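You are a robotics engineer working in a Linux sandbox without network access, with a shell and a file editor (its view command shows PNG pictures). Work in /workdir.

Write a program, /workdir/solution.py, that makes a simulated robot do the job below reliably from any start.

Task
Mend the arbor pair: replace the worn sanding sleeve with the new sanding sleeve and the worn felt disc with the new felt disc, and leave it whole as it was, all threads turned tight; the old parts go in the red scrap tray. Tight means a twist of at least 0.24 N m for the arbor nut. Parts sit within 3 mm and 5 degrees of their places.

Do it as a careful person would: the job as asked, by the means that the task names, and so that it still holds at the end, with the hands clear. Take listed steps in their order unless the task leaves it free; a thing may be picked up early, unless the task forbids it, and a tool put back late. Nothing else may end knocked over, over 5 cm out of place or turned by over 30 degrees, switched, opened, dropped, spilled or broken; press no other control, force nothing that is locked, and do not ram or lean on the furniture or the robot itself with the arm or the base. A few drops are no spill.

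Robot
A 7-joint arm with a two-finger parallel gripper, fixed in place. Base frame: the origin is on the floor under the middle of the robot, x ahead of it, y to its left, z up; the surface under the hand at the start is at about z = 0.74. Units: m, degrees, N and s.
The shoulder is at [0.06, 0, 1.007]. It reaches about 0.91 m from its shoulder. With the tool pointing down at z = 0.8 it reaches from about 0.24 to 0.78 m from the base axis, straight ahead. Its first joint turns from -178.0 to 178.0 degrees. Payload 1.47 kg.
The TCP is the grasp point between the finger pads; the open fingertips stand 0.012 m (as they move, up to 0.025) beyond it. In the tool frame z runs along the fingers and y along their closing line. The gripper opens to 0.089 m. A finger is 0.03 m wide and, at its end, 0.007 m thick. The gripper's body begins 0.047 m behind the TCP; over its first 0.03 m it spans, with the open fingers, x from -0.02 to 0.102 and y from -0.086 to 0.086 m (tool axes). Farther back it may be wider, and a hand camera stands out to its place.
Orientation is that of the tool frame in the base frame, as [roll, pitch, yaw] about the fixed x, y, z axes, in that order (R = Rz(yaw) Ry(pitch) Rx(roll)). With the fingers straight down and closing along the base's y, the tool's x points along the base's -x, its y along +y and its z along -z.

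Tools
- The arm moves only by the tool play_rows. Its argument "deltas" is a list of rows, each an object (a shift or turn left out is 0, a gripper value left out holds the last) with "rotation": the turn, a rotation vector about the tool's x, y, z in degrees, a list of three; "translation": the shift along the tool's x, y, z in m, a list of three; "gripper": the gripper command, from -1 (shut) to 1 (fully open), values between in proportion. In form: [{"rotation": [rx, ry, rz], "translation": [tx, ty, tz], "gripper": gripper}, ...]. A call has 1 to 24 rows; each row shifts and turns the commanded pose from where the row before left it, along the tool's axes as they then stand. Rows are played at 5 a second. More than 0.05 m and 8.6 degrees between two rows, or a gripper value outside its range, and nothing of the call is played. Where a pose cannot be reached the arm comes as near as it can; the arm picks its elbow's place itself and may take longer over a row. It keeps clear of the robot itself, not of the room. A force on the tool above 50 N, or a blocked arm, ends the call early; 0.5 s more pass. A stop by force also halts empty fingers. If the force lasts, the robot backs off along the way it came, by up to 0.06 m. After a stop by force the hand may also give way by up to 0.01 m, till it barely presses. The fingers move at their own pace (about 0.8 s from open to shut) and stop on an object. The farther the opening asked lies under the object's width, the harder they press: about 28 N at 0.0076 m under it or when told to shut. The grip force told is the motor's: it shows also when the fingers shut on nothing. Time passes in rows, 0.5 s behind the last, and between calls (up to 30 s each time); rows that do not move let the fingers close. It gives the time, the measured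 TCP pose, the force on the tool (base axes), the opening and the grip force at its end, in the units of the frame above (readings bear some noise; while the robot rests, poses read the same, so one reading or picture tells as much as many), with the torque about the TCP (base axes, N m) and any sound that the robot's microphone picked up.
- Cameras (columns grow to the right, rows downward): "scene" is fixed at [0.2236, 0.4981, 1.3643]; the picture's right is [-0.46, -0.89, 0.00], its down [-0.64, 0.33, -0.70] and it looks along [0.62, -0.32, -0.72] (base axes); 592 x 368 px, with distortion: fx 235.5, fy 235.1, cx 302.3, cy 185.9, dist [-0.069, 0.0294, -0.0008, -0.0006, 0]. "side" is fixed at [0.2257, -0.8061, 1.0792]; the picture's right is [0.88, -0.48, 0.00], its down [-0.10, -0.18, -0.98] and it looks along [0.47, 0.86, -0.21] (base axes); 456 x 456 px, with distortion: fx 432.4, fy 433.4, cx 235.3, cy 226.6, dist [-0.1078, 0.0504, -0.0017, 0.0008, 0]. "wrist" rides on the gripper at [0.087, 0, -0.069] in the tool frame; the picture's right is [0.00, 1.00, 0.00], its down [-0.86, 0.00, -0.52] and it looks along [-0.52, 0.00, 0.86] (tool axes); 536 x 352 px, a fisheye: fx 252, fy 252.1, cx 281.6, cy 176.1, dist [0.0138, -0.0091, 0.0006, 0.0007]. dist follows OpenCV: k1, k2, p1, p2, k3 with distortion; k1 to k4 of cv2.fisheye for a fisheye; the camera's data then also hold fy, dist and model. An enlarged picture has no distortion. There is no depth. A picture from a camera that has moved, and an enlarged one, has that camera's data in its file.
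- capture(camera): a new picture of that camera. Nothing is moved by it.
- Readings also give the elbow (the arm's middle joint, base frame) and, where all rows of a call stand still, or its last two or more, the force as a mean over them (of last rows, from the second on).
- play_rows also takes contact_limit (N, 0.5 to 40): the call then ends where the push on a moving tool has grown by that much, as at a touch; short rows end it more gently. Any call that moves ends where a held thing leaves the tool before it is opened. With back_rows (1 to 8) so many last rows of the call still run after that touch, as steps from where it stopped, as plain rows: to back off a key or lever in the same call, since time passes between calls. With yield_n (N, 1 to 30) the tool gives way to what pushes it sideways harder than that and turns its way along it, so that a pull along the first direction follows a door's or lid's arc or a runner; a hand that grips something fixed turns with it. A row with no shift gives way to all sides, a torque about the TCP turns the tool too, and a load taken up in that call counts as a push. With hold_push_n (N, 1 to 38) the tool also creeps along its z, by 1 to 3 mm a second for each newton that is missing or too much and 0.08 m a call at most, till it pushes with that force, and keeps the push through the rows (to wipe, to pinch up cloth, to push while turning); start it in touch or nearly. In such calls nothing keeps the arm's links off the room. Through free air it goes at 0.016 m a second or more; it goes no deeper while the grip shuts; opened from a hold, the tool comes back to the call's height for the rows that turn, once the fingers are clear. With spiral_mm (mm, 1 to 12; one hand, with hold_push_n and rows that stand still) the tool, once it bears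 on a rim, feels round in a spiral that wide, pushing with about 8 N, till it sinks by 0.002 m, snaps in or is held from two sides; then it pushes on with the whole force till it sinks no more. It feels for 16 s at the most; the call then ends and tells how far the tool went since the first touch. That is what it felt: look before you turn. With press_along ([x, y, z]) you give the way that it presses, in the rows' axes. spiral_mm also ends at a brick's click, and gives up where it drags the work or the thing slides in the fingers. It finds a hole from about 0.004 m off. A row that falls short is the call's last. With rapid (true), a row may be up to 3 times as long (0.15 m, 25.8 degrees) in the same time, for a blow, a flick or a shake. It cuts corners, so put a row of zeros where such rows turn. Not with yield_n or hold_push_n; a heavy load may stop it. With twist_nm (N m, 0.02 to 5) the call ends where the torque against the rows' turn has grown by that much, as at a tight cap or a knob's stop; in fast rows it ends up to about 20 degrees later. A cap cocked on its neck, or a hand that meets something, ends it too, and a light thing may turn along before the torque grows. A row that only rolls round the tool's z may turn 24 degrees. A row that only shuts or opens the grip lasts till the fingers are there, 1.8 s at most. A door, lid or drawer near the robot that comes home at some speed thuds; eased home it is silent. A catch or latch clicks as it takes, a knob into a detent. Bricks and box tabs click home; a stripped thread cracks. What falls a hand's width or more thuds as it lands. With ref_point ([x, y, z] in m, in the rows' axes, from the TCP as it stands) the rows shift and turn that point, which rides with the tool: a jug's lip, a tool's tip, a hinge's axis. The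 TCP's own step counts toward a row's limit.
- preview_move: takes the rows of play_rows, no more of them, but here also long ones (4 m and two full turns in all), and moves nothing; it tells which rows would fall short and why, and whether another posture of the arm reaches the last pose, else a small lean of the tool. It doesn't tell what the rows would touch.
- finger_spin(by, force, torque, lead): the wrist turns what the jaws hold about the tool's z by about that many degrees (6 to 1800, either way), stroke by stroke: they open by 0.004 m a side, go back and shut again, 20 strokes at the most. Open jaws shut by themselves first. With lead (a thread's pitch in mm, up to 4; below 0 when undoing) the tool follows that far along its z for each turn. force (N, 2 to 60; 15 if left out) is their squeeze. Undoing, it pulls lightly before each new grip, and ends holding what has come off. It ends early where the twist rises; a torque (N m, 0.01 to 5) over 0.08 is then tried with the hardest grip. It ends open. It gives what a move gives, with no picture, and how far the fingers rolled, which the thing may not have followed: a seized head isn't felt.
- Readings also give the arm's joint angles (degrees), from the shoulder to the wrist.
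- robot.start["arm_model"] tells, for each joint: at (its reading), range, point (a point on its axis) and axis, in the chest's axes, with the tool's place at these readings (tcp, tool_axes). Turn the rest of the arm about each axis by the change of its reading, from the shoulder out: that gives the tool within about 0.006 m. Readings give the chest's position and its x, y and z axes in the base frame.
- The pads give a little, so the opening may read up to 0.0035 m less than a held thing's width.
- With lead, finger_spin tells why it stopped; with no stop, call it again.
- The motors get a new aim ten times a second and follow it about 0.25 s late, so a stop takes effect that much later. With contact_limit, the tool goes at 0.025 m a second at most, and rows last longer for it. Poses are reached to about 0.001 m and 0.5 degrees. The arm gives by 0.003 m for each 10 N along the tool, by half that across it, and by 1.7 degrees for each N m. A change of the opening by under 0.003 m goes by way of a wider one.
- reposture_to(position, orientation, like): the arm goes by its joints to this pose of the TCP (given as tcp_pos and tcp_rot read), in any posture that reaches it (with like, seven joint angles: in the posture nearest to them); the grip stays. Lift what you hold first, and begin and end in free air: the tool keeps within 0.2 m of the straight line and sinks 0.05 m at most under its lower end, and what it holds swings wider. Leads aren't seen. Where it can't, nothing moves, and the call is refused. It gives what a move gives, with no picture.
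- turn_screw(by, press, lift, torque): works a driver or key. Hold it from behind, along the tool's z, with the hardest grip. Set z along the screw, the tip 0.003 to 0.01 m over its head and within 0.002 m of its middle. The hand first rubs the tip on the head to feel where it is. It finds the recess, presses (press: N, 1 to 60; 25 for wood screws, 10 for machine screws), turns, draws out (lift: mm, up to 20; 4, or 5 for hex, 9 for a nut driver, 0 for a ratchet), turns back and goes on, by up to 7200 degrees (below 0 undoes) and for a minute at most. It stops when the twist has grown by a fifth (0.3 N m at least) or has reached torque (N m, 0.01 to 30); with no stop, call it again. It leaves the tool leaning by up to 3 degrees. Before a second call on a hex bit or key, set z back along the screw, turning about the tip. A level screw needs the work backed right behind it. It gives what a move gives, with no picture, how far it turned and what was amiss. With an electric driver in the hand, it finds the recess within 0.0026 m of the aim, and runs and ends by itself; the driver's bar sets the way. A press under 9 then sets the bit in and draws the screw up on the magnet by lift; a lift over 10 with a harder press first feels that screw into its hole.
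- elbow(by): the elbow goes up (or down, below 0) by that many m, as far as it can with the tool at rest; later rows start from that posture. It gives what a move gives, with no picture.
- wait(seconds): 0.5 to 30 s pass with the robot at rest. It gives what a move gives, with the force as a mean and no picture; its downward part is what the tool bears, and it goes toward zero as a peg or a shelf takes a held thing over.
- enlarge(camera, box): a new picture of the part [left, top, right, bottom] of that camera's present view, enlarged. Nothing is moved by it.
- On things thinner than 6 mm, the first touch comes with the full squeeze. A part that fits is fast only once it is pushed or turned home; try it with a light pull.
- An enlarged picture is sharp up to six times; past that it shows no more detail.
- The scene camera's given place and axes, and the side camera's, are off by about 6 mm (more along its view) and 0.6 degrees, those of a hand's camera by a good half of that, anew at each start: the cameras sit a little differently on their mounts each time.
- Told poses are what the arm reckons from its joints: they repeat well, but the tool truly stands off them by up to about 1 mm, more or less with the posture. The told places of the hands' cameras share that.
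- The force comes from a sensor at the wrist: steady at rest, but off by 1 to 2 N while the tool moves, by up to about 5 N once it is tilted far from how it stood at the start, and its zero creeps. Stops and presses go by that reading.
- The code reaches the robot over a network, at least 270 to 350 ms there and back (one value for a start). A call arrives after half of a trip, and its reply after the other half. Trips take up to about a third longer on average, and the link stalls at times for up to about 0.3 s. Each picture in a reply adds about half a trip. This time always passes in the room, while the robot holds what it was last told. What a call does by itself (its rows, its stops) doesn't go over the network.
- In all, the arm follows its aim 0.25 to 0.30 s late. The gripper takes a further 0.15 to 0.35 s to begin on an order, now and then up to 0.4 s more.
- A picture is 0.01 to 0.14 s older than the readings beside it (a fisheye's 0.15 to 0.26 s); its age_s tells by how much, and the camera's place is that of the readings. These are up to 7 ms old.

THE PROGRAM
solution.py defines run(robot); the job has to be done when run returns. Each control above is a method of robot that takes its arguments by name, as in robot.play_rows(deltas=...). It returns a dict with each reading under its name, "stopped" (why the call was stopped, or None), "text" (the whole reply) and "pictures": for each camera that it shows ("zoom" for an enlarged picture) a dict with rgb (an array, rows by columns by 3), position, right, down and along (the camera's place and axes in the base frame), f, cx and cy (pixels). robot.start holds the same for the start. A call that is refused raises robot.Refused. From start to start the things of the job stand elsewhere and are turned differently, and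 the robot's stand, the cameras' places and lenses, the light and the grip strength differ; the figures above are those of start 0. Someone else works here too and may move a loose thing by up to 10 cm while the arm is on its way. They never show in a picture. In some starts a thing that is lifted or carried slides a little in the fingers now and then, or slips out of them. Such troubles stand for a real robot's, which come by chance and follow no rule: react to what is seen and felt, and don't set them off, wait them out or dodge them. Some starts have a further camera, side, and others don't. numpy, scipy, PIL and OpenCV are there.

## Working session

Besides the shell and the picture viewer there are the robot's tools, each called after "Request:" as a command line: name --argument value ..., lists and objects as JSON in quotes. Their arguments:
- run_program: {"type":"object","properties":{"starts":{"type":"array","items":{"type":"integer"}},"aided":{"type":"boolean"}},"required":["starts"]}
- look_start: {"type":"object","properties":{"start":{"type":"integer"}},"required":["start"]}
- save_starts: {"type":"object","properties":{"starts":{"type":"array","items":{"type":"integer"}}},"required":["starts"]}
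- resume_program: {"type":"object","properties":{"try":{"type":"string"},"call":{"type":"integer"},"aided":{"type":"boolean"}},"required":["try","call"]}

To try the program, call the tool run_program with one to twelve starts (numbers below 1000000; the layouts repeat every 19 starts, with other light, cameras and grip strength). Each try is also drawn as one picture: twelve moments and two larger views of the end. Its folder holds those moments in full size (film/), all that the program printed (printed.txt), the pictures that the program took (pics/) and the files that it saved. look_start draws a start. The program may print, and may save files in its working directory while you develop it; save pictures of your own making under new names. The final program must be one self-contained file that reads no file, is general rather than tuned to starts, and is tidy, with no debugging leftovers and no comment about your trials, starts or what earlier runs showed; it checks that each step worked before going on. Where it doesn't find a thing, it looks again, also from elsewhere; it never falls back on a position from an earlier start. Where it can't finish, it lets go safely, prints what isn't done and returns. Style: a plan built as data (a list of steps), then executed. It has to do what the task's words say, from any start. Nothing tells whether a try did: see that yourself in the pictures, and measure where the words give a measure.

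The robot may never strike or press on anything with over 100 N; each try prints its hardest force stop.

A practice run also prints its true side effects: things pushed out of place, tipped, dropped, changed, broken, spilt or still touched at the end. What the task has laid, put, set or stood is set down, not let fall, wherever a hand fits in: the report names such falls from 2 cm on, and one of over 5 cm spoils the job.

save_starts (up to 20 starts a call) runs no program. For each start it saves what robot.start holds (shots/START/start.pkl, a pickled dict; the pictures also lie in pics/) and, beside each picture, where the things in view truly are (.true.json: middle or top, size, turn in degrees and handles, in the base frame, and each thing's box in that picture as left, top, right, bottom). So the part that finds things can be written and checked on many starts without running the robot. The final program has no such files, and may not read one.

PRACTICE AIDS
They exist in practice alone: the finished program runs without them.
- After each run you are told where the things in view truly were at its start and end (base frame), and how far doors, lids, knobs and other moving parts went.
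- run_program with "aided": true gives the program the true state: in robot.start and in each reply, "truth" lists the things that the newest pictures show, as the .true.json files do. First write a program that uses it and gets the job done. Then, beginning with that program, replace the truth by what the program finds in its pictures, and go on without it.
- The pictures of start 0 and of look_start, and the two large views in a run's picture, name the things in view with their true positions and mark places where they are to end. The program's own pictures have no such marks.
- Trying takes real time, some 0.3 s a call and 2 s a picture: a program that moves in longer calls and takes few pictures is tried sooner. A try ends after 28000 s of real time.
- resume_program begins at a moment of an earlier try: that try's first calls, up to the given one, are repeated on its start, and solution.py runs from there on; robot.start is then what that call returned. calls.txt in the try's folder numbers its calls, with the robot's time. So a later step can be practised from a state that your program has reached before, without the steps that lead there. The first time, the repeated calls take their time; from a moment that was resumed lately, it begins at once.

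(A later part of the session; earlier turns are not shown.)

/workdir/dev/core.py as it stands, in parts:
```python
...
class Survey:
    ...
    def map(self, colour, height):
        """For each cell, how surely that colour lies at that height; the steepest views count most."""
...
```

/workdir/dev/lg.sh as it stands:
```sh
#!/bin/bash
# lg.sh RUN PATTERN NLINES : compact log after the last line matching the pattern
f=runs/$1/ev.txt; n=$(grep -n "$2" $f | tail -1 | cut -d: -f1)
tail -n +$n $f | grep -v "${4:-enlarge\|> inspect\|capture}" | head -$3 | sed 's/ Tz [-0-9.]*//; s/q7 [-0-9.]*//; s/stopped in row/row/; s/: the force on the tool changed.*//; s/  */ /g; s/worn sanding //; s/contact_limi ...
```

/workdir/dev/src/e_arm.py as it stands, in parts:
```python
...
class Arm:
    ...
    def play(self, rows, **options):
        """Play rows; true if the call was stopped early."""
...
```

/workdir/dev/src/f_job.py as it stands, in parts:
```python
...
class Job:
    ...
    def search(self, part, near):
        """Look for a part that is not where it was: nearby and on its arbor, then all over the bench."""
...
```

```bash
cd /workdir; dev/lg.sh 017_start30 "DROP arbor nut" 130 "enlarge\|> inspect\|capture" | cut -c1-175
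```

```text
220 DROP arbor nut 3
221 . play 9 g0.22 [ 488.4 -374. 888.4] [179.8, -0.1, -135.0] F [-0.3, 0.5, 0.5] w 0.0536 0.1 
222 . wait 0 [ 488.4 -373.7 888.6] [179.9, -0.1, -135.0] F [-0.2, 0.3, 0.3] w 0.0536 0.0 
222 EXC slide_on Slipped('the arbor nut was dropped')
223 . play 1 g0.13 [ 488.4 -373.8 888.6] [179.9, -0.1, -135.0] F [-0.2, 0.2, 0.3] w 0.0496 0.0 
224 . play 7 [ 488.3 -373.9 939.3] [-179.9, -0.1, -135.0] F [-0.1, 0.4, 0.8] w 0.0496 0.1 
224 > search arbor nut 
225 . play 1 g1.00 [ 488.3 -373.9 938.8] [-179.9, -0.1, -135.0] F [-0.2, 0.3, 0.3] w 0.0887 0.0 
226 . play 4 [ 480. -383.1 960.2] [-179.9, -0.1, -131.2] F [-0.1, 0.2, 0.2] w 0.0887 0.1 
228 LOOK arbor nut [ 487.9 -374.6 817.6] [0.2, 0.25, 0.37, 0.37, 0.17, 0.19, 0.18] -> [ 481.6 -390.1 856.7] 60 0.31 err [ 30.6 -60.1 99.7] tilt 90
229 LOOK arbor nut [ 448. -330. 757.] [0.32, 0.69, 0.66, 0.64] -> [ 451.1 -327.4 756.1] 70 0.63 err [ 0.1 2.6 -0.9] tilt 90
230 LOOK arbor nut [ 404. -442. 777.] [0.17, 0.29, 0.35, 0.36] -> [ 392.7 -456. 838.2] 71 0.3 err [ 3.7 18. 11.2] tilt 0
231 LOOK arbor nut [ 484. -422. 777.] [0.11, 0.17, 0.31, 0.18] -> [ 475.8 -434.4 777. ] 83 0.25 err [ 86.8 39.6 -50. ] tilt 0
232 LOOK arbor nut [ 460. -458. 757.] [0.13, 0.36, 0.35, 0.35] -> [ 456.8 -460.9 757.3] 87 0.3 err [ 67.8 13.1 -69.7] tilt 0
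232 > confirm arbor nut 
232 CHOOSE [ 444.1 -323.2 773.8] turn 189 pitch -36.0 room 4.0
233 . play 1 g0.13 [ 480.1 -383. 960.1] [-179.9, -0.1, -131.2] F [-0.3, 0.3, 0.4] w 0.0496 0.0 
234 . play 19 [ 443.8 -323.2 830.2] [-179.9, -36.1, -31.2] F [-0.7, 0.2, 0.5] w 0.0496 0.0 
235 INSPECT arbor nut True [0.26, 0.69, 0.75, 0.31] [ 446.8 -326.3 756.1] slant 85.1 err [-4.2 3.7 -0.9] tilt 90
235 CHOOSE [ 440.5 -321.2 773.8] turn 181 pitch -36.0 room 8.1
236 . play 5 [ 441.2 -321. 828.9] [-179.7, -36.2, -38.6] F [-0.9, 0.4, 0.5] w 0.0496 0.1 
237 INSPECT arbor nut True [0.31, 0.68, 0.68, 0.68] [ 448.8 -327.6 756.2] slant 85.4 err [-2.2 2.4 -0.8] tilt 90
237 > take arbor nut
237 CHOOSE [ 442.6 -322.5 773.9] turn 181 pitch -36.0 room 6.0
238 . play 4 [ 441.6 -322.3 829. ] [-180.0, -36.0, -39.3] F [-0.9, 0.2, 0.5] w 0.0496 0.0 
239 INSPECT arbor nut True [0.27, 0.72, 0.69, 0.69] [ 448.5 -327.6 756.3] slant 86.7 err [-2.5 2.4 -0.7] tilt 90
239 CHOOSE [ 442.3 -322.5 774. ] turn 181 pitch -36.0 room 6.3
239 > reach_round arbor nut 
240 . play 4 [ 442.7 -322.5 807.2] [-180.0, -36.0, -39.3] F [-0.7, 0.2, 0.5] w 0.0496 0.1 
241 . play 12 {'cl': 6} [ 442.1 -322.8 774.1] [-180.0, -36.0, -39.3] F [-0.6, 0.4, 0.6] w 0.0496 0.0 
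242 . play 1 g-1.00 [ 442.1 -322.8 774.2] [-180.0, -36.0, -39.3] F [-0.8, 0.6, 0.5] w 0.0336 27.6 
242 > lift
243 . play 10 {'cl': 10} [ 441.9 -322.2 804.1] [-180.0, -36.0, -39.3] F [-0.6, 0.4, -0.4] w 0.0336 27.7 
243 > set_down 
243 CHOOSE [ 396.5 -277.3 768.2] turn 72 pitch 32.0 room 14.0
244 . play 21 [ 396.5 -277.5 800.5] [179.9, 31.9, -147.7] F [-0.2, 0.3, -0.6] w 0.0336 27.9 
245 . play 10 {'cl': 3.5} [ 396.2 -276.8 776.3] [179.9, 31.8, -147.6] F [-0.3, 0.1, -0.8] w 0.0336 28.0 
246 . play 17 {'cl': 3.5} [ 396.3 -277.6 768.9] [179.9, 31.8, -147.7] F [-0.9, 0.1, 0.1] w 0.0336 27.9 STOP row 8
247 . play 16 {'cl': 2.5} [ 396.3 -277.6 768.9] [-180.0, 31.8, -147.7] F [-0.8, 0.1, 0.5] w 0.0336 28.1 STOP row 4
248 . play 1 g0.08 [ 396.4 -277.6 769. ] [-180.0, 31.8, -147.6] F [-0.5, 0.2, 0.1] w 0.0481 0.1 
249 . play 6 [ 396. -277.2 805. ] [-180.0, 31.8, -147.6] F [-0.4, 0.1, -0.1] w 0.0481 0.0 
249 CHOOSE [ 407.8 -270.3 767.7] turn 70 pitch 0.0 room 20.5
250 . play 8 [ 407.4 -270.5 813.2] [179.9, 0.2, -148.1] F [-0.3, 0.2, 0.2] w 0.0481 0.0 
251 INSPECT arbor nut True [0.79] [ 402.1 -275. 747.5] slant 0.0 err [0.1 1. 0.5] tilt 0
251 CHOOSE [ 402.1 -275. 767.7] turn 70 pitch 0.0 room 18.7
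252 . play 4 [ 402.3 -275.5 813.3] [179.9, 0.2, -148.6] F [-0.1, 0.2, 0.2] w 0.0481 0.1 
253 INSPECT arbor nut True [0.8] [ 402.4 -275.1 747.5] slant 0.0 err [0.4 0.9 0.5] tilt 0
253 > take arbor nut
253 CHOOSE [ 402.4 -275.1 767.7] turn 70 pitch 0.0 room 18.5
254 . play 4 [ 402.3 -275.5 813.3] [179.9, 0.2, -148.6] F [-0.2, 0.3, 0.3] w 0.0481 0.0 
255 INSPECT arbor nut True [0.8] [ 402.3 -275.1 747.5] slant 0.0 err [0.3 0.9 0.5] tilt 0
255 CHOOSE [ 402.3 -275.1 767.7] turn 70 pitch 0.0 room 18.5
255 > reach_round arbor nut 
256 . play 4 [ 402.4 -274.7 788.5] [179.9, -0.2, -149.1] F [-0.1, 0.3, 0.2] w 0.0481 0.1 
257 . play 9 {'cl': 6} [ 402.5 -275.1 767.4] [179.9, -0.2, -149.1] F [-0.2, 0.3, 0.1] w 0.0481 0.0 
258 . play 1 g-1.00 [ 402.5 -275.2 767.6] [179.9, -0.2, -149.1] F [-0.4, 0.2, 0.3] w 0.0331 28.2 
258 > lift
259 . play 10 {'cl': 10} [ 402. -275. 797.5] [179.9, -0.2, -149.1] F [-0.2, 0.3, -0.7] w 0.0331 28.3 
259 > slide_on 
260 . play 9 [ 483.7 -369.4 889.2] [-179.6, 0.1, -135.3] F [-0.2, 0.4, -0.5] w 0.0331 28.6 
260 > look_in_hand
261 INHAND arbor nut True [0.76, 0.75] was [ 0. 0. 20.1] fits [-0.1 0.1 20. ] [-0.1 0.1 20. ] tilts [-0.8, -0.9] true [ 0.2 -0.5 20.2] 0
262 . play 4 [ 484. -370.1 888.5] [-179.7, 0.1, -135.4] F [-0.3, 0.3, -0.6] w 0.0331 27.9 
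263 . play 4 [ 483.1 -369.4 886.7] [-179.9, 0.1, -135.3] F [-0.3, 0.1, -0.5] w 0.0331 27.5 
264 . play 4 [ 484.6 -370.2 886.9] [-179.7, 0.1, -135.4] F [-0.1, 0.2, -0.7] w 0.0331 27.8 
265 . play 6 {'cl': 3.5} [ 486.2 -372. 876.7] [-179.6, 0.0, -134.8] F [-0.2, 0.3, -0.5] w 0.0331 28.2 
266 . play 11 {'cl': 3.5} [ 486.4 -373.7 870.6] [-179.6, 0.0, -134.8] F [-0.2, 0.1, 0.7] w 0.0331 28.7 STOP row 9
267 . play 8 {'cl': 2.5} [ 486.3 -373.7 870.6] [-179.7, 0.0, -134.8] F [0.0, 0.2, 0.7] w 0.0331 27.6 STOP row 5
268 . play 3 {'hold_push_n': 5, 'spiral_mm': 5} [ 488. -374.4 862.7] [-179.5, -0.1, -134.9] F [1.4, -0.7, 0.4] w 0.0331 27.3 STOP row 3: it sank and b
269 . play 1 g0.08 [ 487.9 -374.4 862.6] [-179.5, -0.1, -134.9] F [-0.2, 0.1, 0.3] w 0.0484 0.0 
269 > run_down 
270 . play 4 [ 486.6 -373.2 863. ] [-179.9, -0.1, -134.9] F [-0.2, 0.3, 0.2] w 0.0484 0.1 
271 . play 4 [ 486.9 -374.3 864.4] [-179.6, -0.1, -134.9] F [-0.1, 0.3, 0.1] w 0.0484 0.0 
272 . play 9 [ 486.1 -373.5 863.8] [179.9, -0.9, -24.8] F [-0.5, 0.1, 0.3] w 0.0484 0.0 
272 SHORT
273 . play 16 [ 485.9 -373.1 863.2] [179.9, -0.9, -22.7] F [-0.2, 0.3, 0.2] w 0.0484 0.1 
273 SHORT
274 . play 16 [ 484.7 -372.1 863.4] [179.9, -0.9, -21.2] F [-0.2, 0.2, 0.2] w 0.0484 0.0 
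274 SHORT
275 . play 1 g-1.00 [ 484.1 -373. 863.4] [179.7, -0.9, -21.4] F [-0.8, -2.1, 0.6] w 0.0331 27.7 
276 . play 10 {'hold_push_n': 3} [ 487.5 -376.2 862. ] [178.7, 1.5, 98.3] F [10.9, -12.3, 3.4] w 0.0331 27.9 
276 > nut_holds
277 . play 9 {'cl': 3} [ 487.7 -376.1 862. ] [179.2, 1.5, 97.9] F [3.1, -2.2, 0.9] w 0.0328 27.5 STOP row 2
278 . play 4 {'cl': 12} [ 487.6 -376.1 862. ] [179.1, 1.5, 97.9] F [1.9, -1.6, 0.3] w 0.0328 27.3 
278 HOLDS True
279 . play 1 g0.08 [ 487.3 -375.9 862.1] [178.8, 1.4, 98.3] F [-0.2, 0.3, 0.1] w 0.0484 0.0 
280 . play 2 [ 488. -376.9 862.7] [178.4, 0.5, 68.6] F [0.3, -0.8, 0.2] w 0.0484 0.1 
281 . play 1 g-0.32 [ 487.1 -375.4 862.8] [178.6, 0.7, 68.8] F [-1.1, 2.1, 3.5] w 0.0328 8.3 
282 . play 10 {'twist_nm': 0.1} [ 487.2 -374.2 860.7] [-179.7, -1.2, -35.0] F [-2.1, 6.0, 0.9] w 0.0328 8.2 
283 . play 1 g0.04 [ 487.2 -374.2 860.7] [-179.7, -1.1, -35.1] F [-0.1, 0.4, 0.1] w 0.0464 0.1 
284 . play 11 [ 487.6 -376.3 862.1] [-178.5, 0.7, -155.1] F [-0.4, 0.1, 0.3] w 0.0464 0.0 
284 SHORT
285 . play 1 g-0.32 [ 486.3 -375. 861.9] [-178.9, 0.6, -154.8] F [-3.6, 4.4, 1.3] w 0.0328 8.5 
286 . play 10 {'twist_nm': 0.1} [ 487.7 -374.6 859.9] [-179.9, -1.4, -34.9] F [-0.5, 4.6, 0.1] w 0.0328 8.4 
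287 . play 1 g0.04 [ 487.7 -374.6 859.9] [-179.9, -1.4, -35.0] F [-0.1, 0.4, 0.2] w 0.0464 0.0 
288 . play 5 [ 487.5 -376.6 861.2] [178.3, 0.4, 69.0] F [0.0, 0.3, 0.4] w 0.0464 0.1 
289 . play 1 g-0.32 [ 486.7 -376.2 861. ] [178.6, 0.4, 68.8] F [-3.2, 1.2, 0.5] w 0.0339 13.8 
290 . play 10 {'twist_nm': 0.1} [ 487.1 -374.5 860. ] [-179.6, -1.1, -35.3] F [-4.8, 8.3, 1.6] w 0.0339 13.3 
291 . play 1 g0.04 [ 487.2 -374.4 860. ] [-179.7, -1.1, -35.4] F [-0.2, 0.3, 0.1] w 0.0464 0.1 
292 . play 11 [ 487.5 -378.3 860.4] [-178.6, 0.8, -155.3] F [-0.5, 0.2, 0.1] w 0.0464 0.1 
292 SHORT
293 . play 1 g-0.32 [ 487. -374.9 860.7] [-179.2, 0.5, -155.1] F [-4.9, 6.7, 1.0] w 0.0339 13.7 
294 . play 10 {'twist_nm': 0.1} [ 486.4 -374. 859.1] [-179.6, -1.2, -35.5] F [-5.5, 8.9, 2.5] w 0.0328 11.6 
295 . play 1 g0.04 [ 486.5 -374. 859.2] [-179.6, -1.0, -35.9] F [-0.1, 0.3, 0.2] w 0.0464 0.0 
296 . play 5 [ 488. -377.6 860.4] [178.4, 0.4, 68.8] F [-0.8, 0.8, 1.2] w 0.0464 0.1 
297 . play 1 g-0.32 [ 486.5 -376.8 859.3] [178.8, 0.6, 68.6] F [-2.8, 2.4, 0.4] w 0.0339 13.6 
298 . play 10 {'twist_nm': 0.1} [ 488.9 -375.7 858.3] [-179.7, -1.5, -35.6] F [-0.4, 3.6, 0.3] w 0.0328 11.8 
299 . play 1 g0.04 [ 487.3 -378.1 859.3] [-180.0, -1.9, -36.1] F [-0.2, 0.5, 0.2] w 0.0464 0.0 
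300 . play 11 [ 487. -378.3 859.2] [-178.6, 0.9, -156.1] F [-0.5, 0.1, 0.5] w 0.0464 0.2 
300 SHORT
301 . play 1 g-0.32 [ 487. -374.5 859. ] [-179.1, 0.6, -156.0] F [-4.2, 6.3, 1.1] w 0.0328 8.1 
302 . play 10 {'twist_nm': 0.1} [ 487.5 -374.6 857.1] [-179.6, -1.2, -35.9] F [-1.0, 6.5, 0.2] w 0.0328 8.5 
303 . play 1 g0.04 [ 487.5 -374.6 857.1] [-179.6, -1.2, -35.9] F [-0.1, 0.3, 0.2] w 0.0464 0.1 
304 . play 5 [ 487.3 -377.8 858.7] [178.4, 0.3, 68.9] F [-0.4, 0.4, 0.8] w 0.0464 0.0 
305 . play 1 g-0.32 [ 486.4 -376.9 857.8] [178.7, 0.6, 68.8] F [-3.5, 2.3, 0.8] w 0.0339 13.2 
306 . play 10 {'twist_nm': 0.1} [ 488.2 -375.3 856.8] [-179.6, -1.7, -35.9] F [1.8, 4.6, 0.3] w 0.0331 10.7 
307 . play 1 g0.04 [ 488.3 -375.3 856.8] [-179.6, -1.7, -35.8] F [-0.1, 0.3, 0.1] w 0.0455 0.2 
308 . play 11 [ 486.7 -378. 857.9] [-178.4, 0.9, -156.0] F [-0.4, 0.3, 0.8] w 0.0455 0.0 
308 SHORT
309 . play 1 g-0.32 [ 485.9 -375.3 858.5] [-179.1, 0.8, -156.2] F [-4.1, 6.8, 2.7] w 0.0328 8.5 
310 . play 10 {'twist_nm': 0.1} [ 487.4 -374.5 855.9] [-179.5, -1.4, -36.0] F [0.7, 6.1, 0.1] w 0.0328 8.5 
311 . play 1 g0.04 [ 487.5 -374.4 855.9] [-179.5, -1.3, -36.0] F [-0.2, 0.5, 0.2] w 0.0464 0.1 
312 . play 5 [ 487. -377.2 855.9] [178.4, 0.3, 68.9] F [0.1, 0.8, -0.4] w 0.0464 0.0 
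313 . play 1 g-0.32 [ 486.2 -377.2 855.9] [178.6, 0.5, 68.6] F [-0.7, 2.9, 0.0] w 0.0339 14.2 
314 . play 10 {'twist_nm': 0.1} [ 487.6 -374.9 855.3] [-179.9, -1.5, -36.1] F [1.5, 7.5, 0.2] w 0.0331 11.3 
315 . play 1 g0.04 [ 487.6 -374.9 855.4] [-179.9, -1.5, -36.1] F [-0.1, 0.4, 0.3] w 0.0461 0.0 
316 . play 11 [ 485.8 -378.1 856.7] [-178.8, 0.9, -156.1] F [-0.3, 0.2, -0.1] w 0.0461 0.0 
316 SHORT
317 . play 1 g-0.32 [ 485.2 -375.6 856.7] [-179.3, 0.8, -156.0] F [-3.9, 6.9, 2.5] w 0.0328 10.8 
318 . play 10 {'twist_nm': 0.1} [ 487.8 -375. 854.8] [-179.4, -1.6, -36.1] F [1.4, 7.2, 1.1] w 0.0328 10.1 
```

```bash
cd /workdir; grep " \. play" runs/017_start30/ev.txt | awk '$1>=219 && $1<=275 || $1>=328' | sed 's/F \[.*q7/q7/; s/{.*}//; s/  */ /g' | cut -c1-110; tail -3 runs/017_start30/calls.txt; ls runs/017_start30
```

```text
 219 440.5 . play 1 g-1.00 [ 409.2 -269.4 767.9] [180.0, 0.0, -127.7] q7 87.7 
 220 443.4 . play 10 [ 408.4 -269.2 797.7] [180.0, 0.0, -127.7] q7 88.4 
 221 446.0 . play 9 g0.22 [ 488.4 -374. 888.4] [179.8, -0.1, -135.0] q7 91.2 
 223 449.4 . play 1 g0.13 [ 488.4 -373.8 888.6] [179.9, -0.1, -135.0] q7 91.2 
 224 451.7 . play 7 [ 488.3 -373.9 939.3] [-179.9, -0.1, -135.0] q7 91.5 
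 225 453.4 . play 1 g1.00 [ 488.3 -373.9 938.8] [-179.9, -0.1, -135.0] q7 91.4 
 226 455.0 . play 4 [ 480. -383.1 960.2] [-179.9, -0.1, -131.2] q7 86.6 
 233 463.8 . play 1 g0.13 [ 480.1 -383. 960.1] [-179.9, -0.1, -131.2] q7 86.7 
 234 468.8 . play 19 [ 443.8 -323.2 830.2] [-179.9, -36.1, -31.2] q7 -119.0 
 236 471.6 . play 5 [ 441.2 -321. 828.9] [-179.7, -36.2, -38.6] q7 -128.3 
 238 474.2 . play 4 [ 441.6 -322.3 829. ] [-180.0, -36.0, -39.3] q7 -128.5 
 240 476.8 . play 4 [ 442.7 -322.5 807.2] [-180.0, -36.0, -39.3] q7 -132.8 
 241 480.0 . play 12 [ 442.1 -322.8 774.1] [-180.0, -36.0, -39.3] q7 -138.2 
 242 481.6 . play 1 g-1.00 [ 442.1 -322.8 774.2] [-180.0, -36.0, -39.3] q7 -138.2 
 243 484.4 . play 10 [ 441.9 -322.2 804.1] [-180.0, -36.0, -39.3] q7 -133.9 
 244 489.5 . play 21 [ 396.5 -277.5 800.5] [179.9, 31.9, -147.7] q7 -74.5 
 245 492.4 . play 10 [ 396.2 -276.8 776.3] [179.9, 31.8, -147.6] q7 -65.1 
 246 494.7 . play 17 [ 396.3 -277.6 768.9] [179.9, 31.8, -147.7] q7 -65.1 STOP stopped in row 8: the force on 
 247 496.3 . play 16 [ 396.3 -277.6 768.9] [-180.0, 31.8, -147.7] q7 -65.1 STOP stopped in row 4: the force on
 248 497.8 . play 1 g0.08 [ 396.4 -277.6 769. ] [-180.0, 31.8, -147.6] q7 -65.1 
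 249 499.8 . play 6 [ 396. -277.2 805. ] [-180.0, 31.8, -147.6] q7 -64.2 
 250 502.2 . play 8 [ 407.4 -270.5 813.2] [179.9, 0.2, -148.1] q7 -37.6 
 252 504.4 . play 4 [ 402.3 -275.5 813.3] [179.9, 0.2, -148.6] q7 -38.0 
 254 506.7 . play 4 [ 402.3 -275.5 813.3] [179.9, 0.2, -148.6] q7 -38.0 
 256 508.9 . play 4 [ 402.4 -274.7 788.5] [179.9, -0.2, -149.1] q7 -35.8 
 257 511.5 . play 9 [ 402.5 -275.1 767.4] [179.9, -0.2, -149.1] q7 -34.6 
 258 513.6 . play 1 g-1.00 [ 402.5 -275.2 767.6] [179.9, -0.2, -149.1] q7 -34.6 
 259 516.5 . play 10 [ 402. -275. 797.5] [179.9, -0.2, -149.1] q7 -36.3 
 260 518.9 . play 9 [ 483.7 -369.4 889.2] [-179.6, 0.1, -135.3] q7 -71.4 
 262 520.9 . play 4 [ 484. -370.1 888.5] [-179.7, 0.1, -135.4] q7 -73.5 
 263 522.1 . play 4 [ 483.1 -369.4 886.7] [-179.9, 0.1, -135.3] q7 -71.1 
 264 523.4 . play 4 [ 484.6 -370.2 886.9] [-179.7, 0.1, -135.4] q7 -73.6 
 265 525.7 . play 6 [ 486.2 -372. 876.7] [-179.6, 0.0, -134.8] q7 -72.8 
 266 528.4 . play 11 [ 486.4 -373.7 870.6] [-179.6, 0.0, -134.8] q7 -72.0 STOP stopped in row 9: the force on 
 267 530.1 . play 8 [ 486.3 -373.7 870.6] [-179.7, 0.0, -134.8] q7 -71.9 STOP stopped in row 5: the force on t
 268 534.3 . play 3 [ 488. -374.4 862.7] [-179.5, -0.1, -134.9] q7 -71.8 STOP stopped in row 3: it sank and be
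 269 535.7 . play 1 g0.08 [ 487.9 -374.4 862.6] [-179.5, -0.1, -134.9] q7 -71.7 
 270 537.5 . play 4 [ 486.6 -373.2 863. ] [-179.9, -0.1, -134.9] q7 -70.7 
 271 539.1 . play 4 [ 486.9 -374.3 864.4] [-179.6, -0.1, -134.9] q7 -71.2 
 272 541.0 . play 9 [ 486.1 -373.5 863.8] [179.9, -0.9, -24.8] q7 -174.0 
 273 542.2 . play 16 [ 485.9 -373.1 863.2] [179.9, -0.9, -22.7] q7 -175.4 
 274 543.5 . play 16 [ 484.7 -372.1 863.4] [179.9, -0.9, -21.2] q7 -175.9 
 275 545.1 . play 1 g-1.00 [ 484.1 -373. 863.4] [179.7, -0.9, -21.4] q7 -175.9 
 328 662.3 . play 6 [ 485.6 -373.7 889.1] [-179.8, 1.3, 142.2] q7 6.4 
 329 663.7 . play 1 g0.13 [ 485.7 -373.7 889.1] [-179.8, 1.3, 142.2] q7 6.4 
 330 666.5 . play 15 [ 485. -370.7 890.9] [-179.5, 0.5, -166.1] q7 -40.9 
 331 667.9 . play 8 [ 484.8 -369.9 892.3] [-179.6, 0.6, -159.8] q7 -49.7 
 332 669.3 . play 7 [ 484.8 -368.7 893.3] [-179.7, 0.7, -153.5] q7 -55.6 
 333 671.0 . play 1 g0.44 [ 484.7 -368.9 893.6] [-179.7, 0.7, -153.6] q7 -55.5 
 334 672.4 . play 10 [ 483.1 -367.9 901.7] [-179.8, 0.6, -153.6] q7 -53.2 
 335 673.5 . play 8 [ 483. -366.8 904.9] [-179.8, 0.7, -153.5] q7 -53.2 
 336 674.7 . play 8 [ 481.3 -366. 915.1] [-179.6, 0.7, -153.6] q7 -53.7 
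 337 675.7 . play 8 [ 481.3 -366.1 919.2] [-179.6, 1.2, -153.6] q7 -53.7 
335 673.5 s play_rows
336 674.7 s play_rows
337 675.7 s play_rows
calls.txt
ev.txt
film
film.png
inn.txt
meta.pkl
pics
printed.txt
solution.py
```

View /workdir/runs/017_start30/film.png

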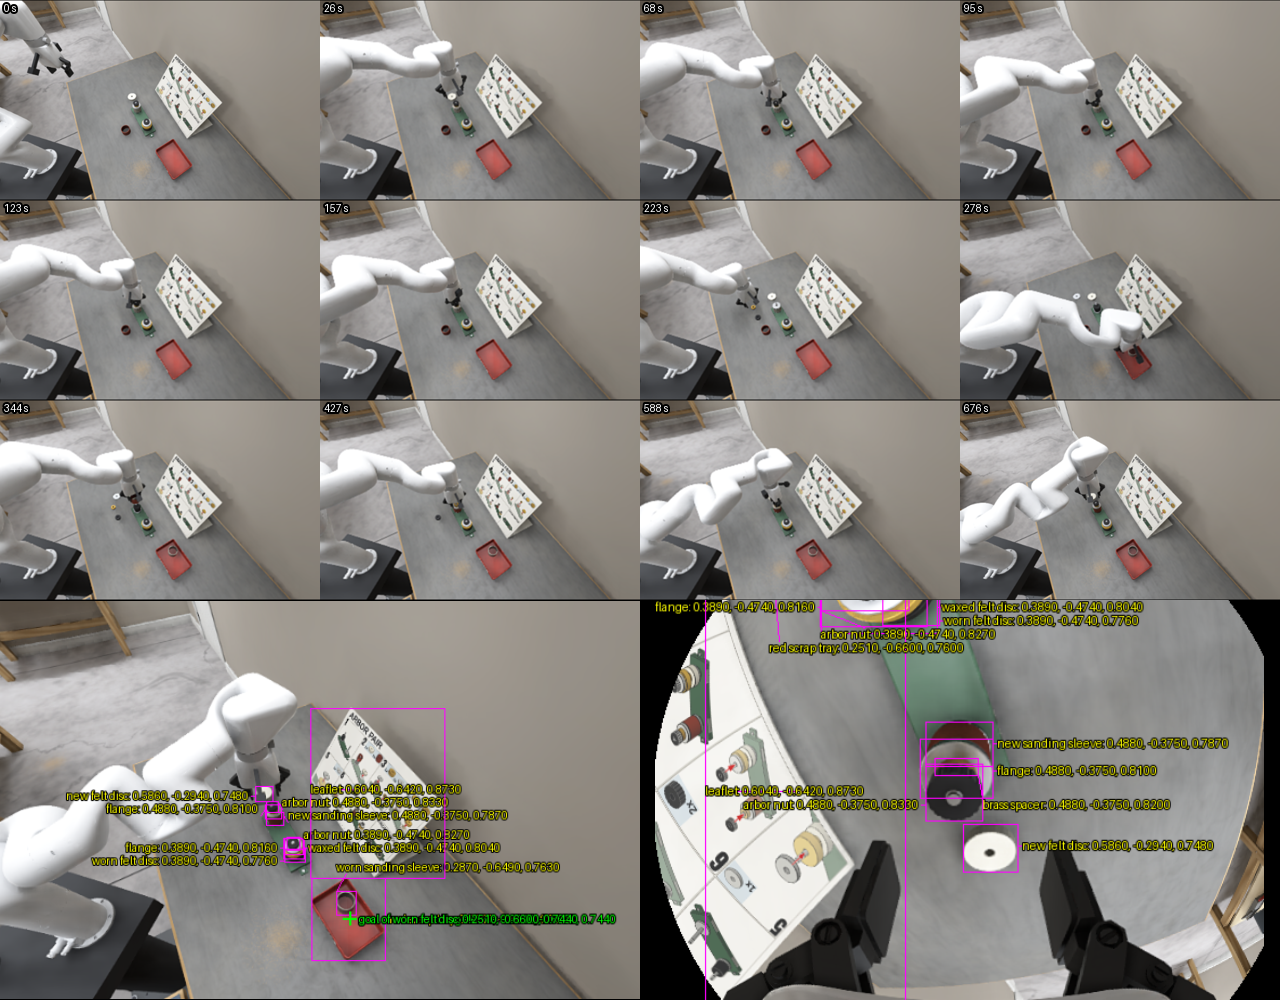

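```bash
cd /workdir; python3 - <<'E'
import re,glob,numpy as np
for run in sorted(glob.glob('runs/014_*')+glob.glob('runs/017_*')):
    d=[];d2=[]
    for l in open(run+'/ev.txt'):
        m=re.search(r'\. play.*?\[ *([-\d.]+) +([-\d.]+) +([-\d.]+) *\] \[([-\d.]+), ([-\d.]+), ([-\d.]+)\].*q7 ([-\d.]+)',l)
        if m:
            x,y,z,r,p,yaw,q=map(float,m.groups()); az=np.degrees(np.arctan2(y,x-60)); turn=(yaw-az+20)%360-20
            e=(q+turn-180+180)%360-180
            (d if abs(p)<4 else d2).append(e)
    print(run[5:],np.round(np.percentile(d,[0,5,50,95,100])),np.round([min(d2),max(d2)]) if d2 else '')
E
dev/lg.sh 017_start35 "> screw_on" 140 "enlarge\|> inspect\|capture\|CHOOSE" | cut -c1-125 | sed -n '8,140p'
```

```text
014_start1 [-180. -178. -177.  178.  180.] 
014_start10 [-180. -179. -167.  179.  180.] 
014_start11 [-180. -179.  168.  179.  180.] 
014_start12 [-180. -178.  174.  179.  180.] 
014_start13 [-180. -177. -170.  159.  180.] 
014_start14 [-180. -178.  172.  179.  180.] 
014_start15 [-180. -177.  168.  176.  180.] [160. 173.]
014_start4 [-180. -179. -162.  178.  180.] [174. 178.]
014_start6 [-180. -179. -173.  176.  180.] [-158. -152.]
014_start7 [-180. -177. -160.  179.  180.] 
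014_start8 [-180. -180. -174.  180.  180.] 
014_start9 [-180. -180. -173.  179.  180.] [-158. -148.]
017_start1 [-180. -180. -173.  179.  180.] [-172.  -90.]
017_start21 [-180. -179. -166.  179.  180.] [-164. -157.]
017_start23 [-180. -179. -166.  179.  180.] [-179.  178.]
017_start25 [-180. -180. -175.  180.  180.] [-152.  178.]
017_start27 [-180. -179. -175. -160.  180.] [-166.  167.]
017_start30 [-180. -179.  104.  179.  180.] [-3. 70.]
017_start35 [-180. -177.  161.  172.  179.] [-174.  156.]
017_start37 [-180. -179. -167.  178.  180.] [-175.  177.]
261 . play 9 {'cl': 6} [454.8 158. 767.4] [-179.8, 0.0, -108.0] F [-0.2, 0.0, 0.0] w 0.05 0.0 
262 . play 1 g-1.00 [454.7 158. 767.5] [-179.8, 0.0, -108.0] F [0.2, 0.1, 0.2] w 0.0329 28.3 
262 > lift
263 . play 10 {'cl': 10} [454.4 158. 797.8] [-179.8, 0.0, -108.0] F [-0.1, -0.1, -0.8] w 0.0329 28.0 
263 > slide_on 
264 . play 9 [560.4 80.6 888.1] [-179.8, 0.0, -90.2] F [-0.4, 0.0, -0.7] w 0.0329 28.4 
264 > look_in_hand
265 INHAND arbor nut True [0.46, 0.58] was [ 0.2 0. 19.7] fits [ 0.2 -0.4 19.7] [ 1.6 -0.3 20.2] tilts [-0.1, 6.5] true [-0.4
266 . play 4 [560.2 79.5 882.7] [180.0, 6.5, -90.0] F [-0.2, 0.3, -0.7] w 0.0329 27.8 
267 . play 5 {'cl': 3.5} [560.4 80.3 875.4] [180.0, 6.5, -90.0] F [-0.1, 0.0, -0.6] w 0.0329 28.1 
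268 . play 9 {'cl': 3.5} [560.3 79.9 871.2] [180.0, 6.4, -90.0] F [-0.1, 0.1, 0.4] w 0.0329 28.1 STOP row 6
269 . play 8 {'cl': 2.5} [560.3 79.9 871.2] [180.0, 6.4, -90.0] F [-0.2, 0.3, 0.5] w 0.0329 28.1 STOP row 4
270 . play 3 {'hold_push_n': 5, 'spiral_mm': 5} [560.1 78. 854.7] [-179.9, 5.3, -90.0] F [-0.2, -0.1, 1.0] w 0.0329 28.0 STOP
271 . play 1 g0.08 [560.1 78. 854.7] [-179.9, 5.4, -90.0] F [-0.2, 0.2, 0.0] w 0.0483 0.1 
271 > run_down 
272 . play 4 [560.3 80.8 863.6] [-180.0, 0.3, -89.5] F [-0.2, -0.1, -0.1] w 0.0483 0.1 
273 . play 9 [560.6 81. 863.4] [-180.0, 0.0, 119.4] F [0.3, 0.1, -0.1] w 0.0483 0.1 
274 . play 1 g-1.00 [560. 80.1 866.7] [180.0, 0.0, 119.2] F [-3.2, -1.0, 5.6] w 0.0077 27.8 
275 . play 1 g0.13 [560. 80.1 866.9] [180.0, 0.0, 119.2] F [-0.2, 0.3, 0.1] w 0.05 0.1 
276 . play 7 [560.2 80.8 913.5] [180.0, 0.0, 119.2] F [-0.3, 0.2, 0.2] w 0.05 0.0 
276 EXC run_down Lost('the fingers did not close round the arbor nut')
277 . play 17 [560.3 80.6 906. ] [-179.9, 0.1, 14.5] F [0.3, 0.4, 0.1] w 0.05 0.3 
278 . play 17 [560.1 81.1 905.8] [-179.7, 0.1, -90.2] F [0.1, 0.0, 0.3] w 0.05 0.1 
279 INSPECT arbor nut True [0.63, 0.62, 0.34, 0.7, 0.62, 0.6, 0.62] [560.8 80.2 832.7] slant 6.9 err [ 0.8 0.2 -0.3] tilt 180
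280 . play 4 [560.5 80.3 897.1] [-179.8, 0.1, -90.1] F [-0.2, -0.1, 0.1] w 0.05 0.0 
281 INSPECT arbor nut True [0.64, 0.62, 0.43, 0.62, 0.65, 0.61, 0.63] [560.7 80.1 832.3] slant 0.0 err [ 0.7 0.1 -0.7] tilt 1
281 > tighten arbor nut
281 > reach_round arbor nut 
282 . play 20 [560.8 80. 875.7] [179.9, 0.1, 29.0] F [-0.2, 0.3, 0.0] w 0.05 0.0 
283 . play 9 {'cl': 6} [560.9 80.4 853.7] [179.9, 0.1, 28.9] F [-0.3, 0.0, 0.0] w 0.05 0.1 
284 . play 1 g-1.00 [560.9 80.3 853.9] [-179.8, 0.0, 29.3] F [-0.1, -0.3, 0.1] w 0.0333 27.8 
285 . play 2 [560.9 80.8 853.9] [-179.9, 0.0, 24.4] F [-0.3, 0.2, 0.2] w 0.0333 27.7 
286 . play 2 [561. 80.1 853.9] [-179.9, 0.0, 19.4] F [-0.3, -0.1, -0.1] w 0.0333 27.7 
287 . play 2 [560.9 80.6 853.9] [-179.9, 0.0, 14.2] F [0.0, -0.1, -0.1] w 0.0333 28.0 
288 . play 2 [561. 80.4 853.9] [-179.9, 0.0, 9.4] F [0.2, -0.3, 0.3] w 0.0333 27.8 
289 . play 2 [560.9 80.3 853.9] [-179.9, 0.0, 4.3] F [-0.3, -0.2, -0.1] w 0.0333 27.3 
290 . play 2 [560.9 80.4 853.9] [-179.9, 0.0, -0.8] F [-0.3, 0.1, 0.1] w 0.0333 27.5 
291 . play 2 [560.9 80.1 853.9] [-179.9, 0.0, -5.7] F [0.0, 0.0, 0.0] w 0.0333 27.6 
292 . play 2 [560.9 80.2 853.9] [-179.9, 0.0, -10.7] F [0.0, 0.3, 0.1] w 0.0333 27.2 
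293 . play 2 [561. 80. 853.9] [-179.8, 0.0, -15.7] F [0.3, 0.3, -0.2] w 0.0333 27.7 
294 . play 2 [560.9 80. 853.9] [-179.9, 0.0, -20.6] F [-0.5, 0.1, -0.1] w 0.0333 27.6 
295 . play 2 [560.8 80.4 853.9] [-179.9, 0.0, -25.8] F [-0.2, 0.0, -0.3] w 0.0333 27.6 
296 . play 2 [560.9 79.5 853.7] [-179.9, 0.0, -30.8] F [0.0, -0.6, 0.1] w 0.0333 27.6 
297 . play 2 [560.5 80.3 853.7] [-179.9, 0.0, -35.7] F [-0.1, -0.5, 0.1] w 0.0333 27.6 
298 . play 2 [560.5 80.3 853.7] [-179.9, 0.0, -40.8] F [-0.5, 0.0, 0.3] w 0.0333 27.1 
299 . play 2 [560.5 80.3 853.7] [-179.9, 0.0, -45.8] F [0.1, 0.0, -0.1] w 0.0333 27.4 
300 . play 2 [560.3 80.3 853.7] [-179.9, 0.0, -50.6] F [-0.5, -0.2, 0.0] w 0.0333 27.3 
301 . play 2 [560.3 80.2 853.7] [-179.9, 0.0, -55.6] F [-0.4, -0.2, 0.0] w 0.0333 27.6 
302 . play 2 [560.3 79.9 853.7] [-179.9, 0.0, -60.6] F [-0.3, -0.2, 0.0] w 0.0333 27.1 
303 . play 2 [560.2 80.2 853.7] [-179.9, 0.0, -65.7] F [0.1, -0.5, 0.2] w 0.0333 27.5 
304 . play 2 [560.1 80.2 853.7] [-179.9, 0.0, -70.7] F [-0.4, 0.1, -0.1] w 0.0333 27.4 
305 . play 2 [560.2 79.8 853.7] [-179.9, 0.0, -75.7] F [-0.4, -0.1, 0.3] w 0.0333 27.5 
306 . play 2 [560.1 80.2 853.7] [-179.9, 0.0, -80.8] F [-0.1, 0.1, -0.3] w 0.0333 27.5 
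307 . play 2 [560. 80. 853.7] [-179.9, 0.0, -85.6] F [-0.2, 0.0, 0.3] w 0.0333 27.5 
308 . play 2 [560.3 79.8 853.7] [180.0, 0.0, -90.9] F [-0.4, -0.3, 0.0] w 0.0333 27.3 
309 . play 2 [560.2 79.8 853.7] [-179.9, 0.0, -95.7] F [-0.4, -0.3, 0.0] w 0.0333 27.5 
310 . play 2 [560.2 79.8 853.7] [-179.9, 0.0, -100.6] F [0.0, -0.1, 0.0] w 0.0333 27.3 
311 . play 2 [559.9 80.3 853.7] [-179.9, 0.0, -105.7] F [-0.3, -0.9, 0.0] w 0.0333 27.7 
312 . play 2 [560. 80.2 853.7] [-180.0, 0.0, -110.7] F [-0.8, -0.4, 0.1] w 0.0333 27.5 
313 . play 2 [560. 80. 853.7] [-179.9, 0.0, -115.7] F [-0.2, -0.3, -0.1] w 0.0333 27.8 
314 . play 2 [560. 80. 853.8] [179.9, -0.1, -120.5] F [-0.7, 0.3, -0.2] w 0.0333 27.1 
315 . play 2 [559.9 79.9 853.8] [-179.9, 0.2, -125.5] F [-0.9, 0.0, -0.2] w 0.0333 27.5 
316 . play 1 g0.08 [560.9 80. 853.9] [-179.9, 0.1, -125.7] F [0.1, 0.2, -0.3] w 0.0483 0.1 
317 . play 7 [560.6 79.9 853.8] [179.9, 0.0, 29.5] F [-0.1, 0.1, -0.1] w 0.0483 0.1 
318 . play 1 g-1.00 [560.7 80.4 854.2] [179.9, 0.0, 29.5] F [-0.3, -0.1, 0.3] w 0.0333 27.8 
319 . play 2 [560.8 80.3 854.2] [179.9, -0.1, 24.1] F [0.2, 0.7, -0.3] w 0.0333 27.9 
320 . play 2 [560.8 80.1 854.2] [179.9, -0.1, 19.0] F [0.1, 0.4, 0.0] w 0.0333 28.0 
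321 . play 2 [560.7 80. 854.2] [179.9, -0.1, 14.1] F [-0.5, 0.1, 0.1] w 0.0333 27.8 
322 . play 2 [560.8 80.3 854.2] [179.9, -0.1, 9.3] F [0.1, 0.0, 0.1] w 0.0333 27.7 
323 . play 2 [560.7 80. 854.2] [179.9, -0.1, 4.3] F [-0.3, 0.2, 0.3] w 0.0333 28.1 
324 . play 2 [560.7 80.2 854.2] [179.9, -0.1, -0.7] F [0.0, 0.1, -0.2] w 0.0333 28.0 
325 . play 2 [560.8 80. 854.2] [179.8, -0.1, -5.7] F [0.2, 0.2, 0.1] w 0.0333 28.1 
326 . play 2 [561. 79.9 854.3] [-179.7, 0.0, -10.7] F [0.1, -0.1, 0.1] w 0.0333 27.8 
327 . play 2 [560.9 79.9 854.2] [-179.8, 0.0, -15.6] F [-0.2, 0.2, -0.2] w 0.0333 27.5 
328 . play 2 [560.8 79.8 854.2] [-179.8, 0.0, -20.6] F [-0.6, 0.0, -0.2] w 0.0333 28.6 
329 . play 2 [560.7 79.8 854.2] [-179.8, 0.0, -25.6] F [-0.4, 0.2, 0.0] w 0.0333 28.6 
330 . play 2 [560.7 79.6 854.2] [-179.8, 0.0, -31.0] F [-0.3, -0.2, -0.1] w 0.0333 28.1 
331 . play 2 [560.5 80.4 854.2] [-179.9, 0.0, -35.5] F [0.0, 0.3, -0.2] w 0.0333 27.7 
332 . play 2 [560.6 80.4 854.2] [-179.9, 0.0, -40.6] F [0.4, 0.5, -0.1] w 0.0333 27.8 
333 . play 2 [560.6 80.2 854.2] [180.0, 0.0, -45.6] F [-0.1, 0.3, 0.3] w 0.0333 27.5 
334 . play 2 [560.6 79.7 854.2] [-180.0, -0.1, -50.7] F [0.1, -0.1, 0.2] w 0.0333 28.1 
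335 . play 2 [560.5 80.2 854.2] [-180.0, -0.1, -55.6] F [-0.2, 0.1, 0.0] w 0.0333 28.3 
336 . play 2 [560.4 80.2 854. ] [179.9, -0.1, -60.6] F [-0.6, 0.3, 0.2] w 0.0333 27.6 
337 . play 2 [560.6 79.8 854. ] [179.9, -0.1, -65.6] F [0.2, 0.0, 0.0] w 0.0333 27.9 
338 . play 2 [560.5 80.2 853.9] [179.9, -0.1, -70.6] F [-0.3, 0.4, -0.1] w 0.0333 28.5 
339 . play 2 [560.4 79.7 853.9] [179.9, -0.1, -75.6] F [-0.4, 0.3, 0.0] w 0.0333 27.9 
340 . play 2 [560.4 79.8 854. ] [179.9, -0.1, -80.6] F [-0.3, 0.1, 0.1] w 0.0333 27.4 
341 . play 2 [560.4 79.7 853.9] [179.8, -0.1, -85.7] F [-0.4, 0.5, -0.1] w 0.0333 27.8 
342 . play 2 [560.4 79.5 854. ] [179.9, -0.1, -90.6] F [-0.4, -0.2, 0.0] w 0.0333 27.3 
343 . play 2 [560.3 80.3 854.1] [179.9, -0.1, -95.5] F [-0.3, 0.0, 0.1] w 0.0333 27.8 
344 . play 2 [560.2 80.1 854.1] [179.9, -0.1, -100.9] F [-0.4, 0.3, 0.0] w 0.0333 28.2 
345 . play 2 [560.2 80. 854.2] [-179.8, 0.1, -105.8] F [-0.7, -0.5, 0.2] w 0.0333 27.5 
346 . play 2 [560.2 80. 854.2] [-179.9, 0.0, -110.7] F [-0.1, 0.1, 0.3] w 0.0333 27.8 
347 . play 2 [560.4 79.6 854. ] [179.9, -0.1, -115.7] F [-0.7, -0.2, 0.2] w 0.0333 28.0 
348 . play 2 [560.3 79.7 854. ] [-179.9, 0.1, -120.7] F [-3.2, -0.1, 1.1] w 0.0333 28.2 
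349 . play 2 [560.2 79.8 854. ] [-179.9, 0.2, -125.8] F [-1.0, 0.1, 0.4] w 0.0333 28.2 
350 . play 1 g0.08 [561.3 80. 854.1] [-179.9, 0.2, -125.8] F [-0.2, 0.4, -0.1] w 0.0476 0.1 
351 . play 7 [561. 79.9 854. ] [179.9, 0.0, 29.2] F [0.2, 0.2, -0.1] w 0.0476 0.0 
352 . play 1 g-1.00 [561. 80.6 853.9] [179.9, 0.0, 29.3] F [-0.5, 0.0, 0.0] w 0.0336 28.0 
353 . play 2 [561. 80.2 853.9] [179.9, 0.0, 24.3] F [-0.7, 0.0, 0.1] w 0.0336 27.9 
354 . play 2 [561. 80.6 853.9] [179.9, 0.0, 19.3] F [0.0, 0.1, 0.0] w 0.0336 27.9 
355 . play 2 [560.9 80.7 853.9] [179.9, 0.0, 14.3] F [-0.2, 0.2, 0.0] w 0.0336 27.6 
356 . play 2 [560.9 80.3 853.9] [179.9, 0.0, 9.3] F [-0.3, 0.1, 0.3] w 0.0336 28.0 
357 . play 2 [560.9 80.5 853.9] [179.9, 0.0, 4.3] F [-0.1, -0.1, 0.2] w 0.0336 27.4 
358 . play 2 [560.8 80.7 853.9] [179.9, 0.0, -0.8] F [-0.5, 0.4, -0.1] w 0.0336 28.2 
359 . play 2 [560.9 80.6 853.9] [179.9, 0.0, -5.9] F [0.1, -0.1, 0.4] w 0.0336 28.1 
360 . play 2 [560.8 80.6 853.9] [179.9, 0.0, -10.8] F [-0.6, 0.0, 0.2] w 0.0336 27.9 
361 . play 2 [560.9 80.4 853.9] [180.0, 0.0, -15.9] F [-0.5, 0.1, 0.1] w 0.0336 27.7 
362 . play 2 [560.9 80.2 853.9] [179.9, 0.0, -20.8] F [-0.6, -0.1, 0.0] w 0.0336 27.9 
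363 . play 2 [560.9 80.2 853.9] [179.9, 0.0, -25.9] F [-0.3, 0.2, 0.3] w 0.0336 28.2 
364 . play 2 [560.8 80.3 853.9] [179.9, 0.0, -30.7] F [-1.0, 0.3, 0.2] w 0.0336 27.9 
365 . play 2 [561.2 80. 854.1] [179.9, 0.0, -35.9] F [-0.2, -0.1, 0.1] w 0.0336 27.9 
366 . play 2 [561. 80.4 854.1] [179.9, 0.0, -40.8] F [-0.6, 0.1, 0.0] w 0.0336 28.2 
367 . play 2 [561. 80.1 854.1] [179.9, 0.0, -45.8] F [-0.4, 0.1, 0.4] w 0.0336 27.9 
368 . play 2 [560.9 79.8 854.1] [179.9, 0.0, -50.7] F [-0.5, 0.2, -0.2] w 0.0336 27.8 
369 . play 2 [560.7 80.4 854.1] [179.9, 0.0, -55.6] F [-0.1, 0.0, -0.1] w 0.0336 27.9 
370 . play 2 [560.7 80.5 854.1] [179.9, 0.0, -60.8] F [-0.4, 0.2, 0.5] w 0.0336 28.1 
371 . play 2 [560.8 80. 854.1] [-180.0, 0.0, -65.8] F [-0.3, -0.2, 0.1] w 0.0336 27.6 
372 . play 2 [560.3 80.3 854.1] [179.9, 0.0, -70.9] F [-0.4, -0.2, 0.3] w 0.0336 28.2 
373 . play 2 [560.3 80.2 854.1] [179.9, 0.0, -76.0] F [-0.1, -0.1, 0.1] w 0.0336 28.2 
374 . play 2 [560.2 80.2 854.1] [179.9, -0.1, -81.0] F [-0.2, -0.4, 0.1] w 0.0336 27.5 
375 . play 2 [560. 80.3 854.1] [179.9, 0.0, -85.8] F [-0.6, 0.0, 0.2] w 0.0336 27.7 
376 . play 2 [560. 80.2 854.1] [179.9, 0.0, -90.8] F [0.0, 0.1, 0.4] w 0.0336 28.0 
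377 . play 2 [560.3 80.1 854.1] [179.9, 0.0, -95.8] F [-1.6, -0.5, -0.1] w 0.0336 27.5 
378 . play 2 [560.2 80. 854.1] [179.9, 0.0, -100.8] F [-0.3, 0.2, 0.0] w 0.0336 27.6 
379 . play 2 [560.1 80. 854.1] [179.9, 0.0, -105.7] F [-0.3, 0.2, 0.1] w 0.0336 28.1 
380 . play 2 [559.9 80.2 854.1] [179.9, 0.0, -110.6] F [-0.7, 0.3, 0.3] w 0.0336 28.2 
381 . play 2 [560.2 79.9 854.1] [179.8, -0.1, -115.6] F [-1.1, 0.1, 0.2] w 0.0336 28.2 
382 . play 2 [560.1 79.9 854.1] [179.8, 0.0, -121.0] F [-0.5, 0.1, 0.4] w 0.0336 28.7 
383 . play 2 [560.1 80.1 854.1] [179.9, 0.0, -125.8] F [-0.3, 0.1, 0.2] w 0.0336 27.9 
384 . play 1 g0.08 [560.1 80.1 854.1] [179.9, 0.0, -125.8] F [-0.2, 0.2, 0.1] w 0.0479 0.1 
385 . play 7 [560.7 80.3 854.5] [-179.8, 0.0, 29.2] F [0.0, 0.2, 0.1] w 0.0479 0.0 
386 . play 1 g-1.00 [560.7 80.1 854.4] [-179.8, 0.0, 29.2] F [-0.4, 0.3, 0.1] w 0.0339 26.9 
```

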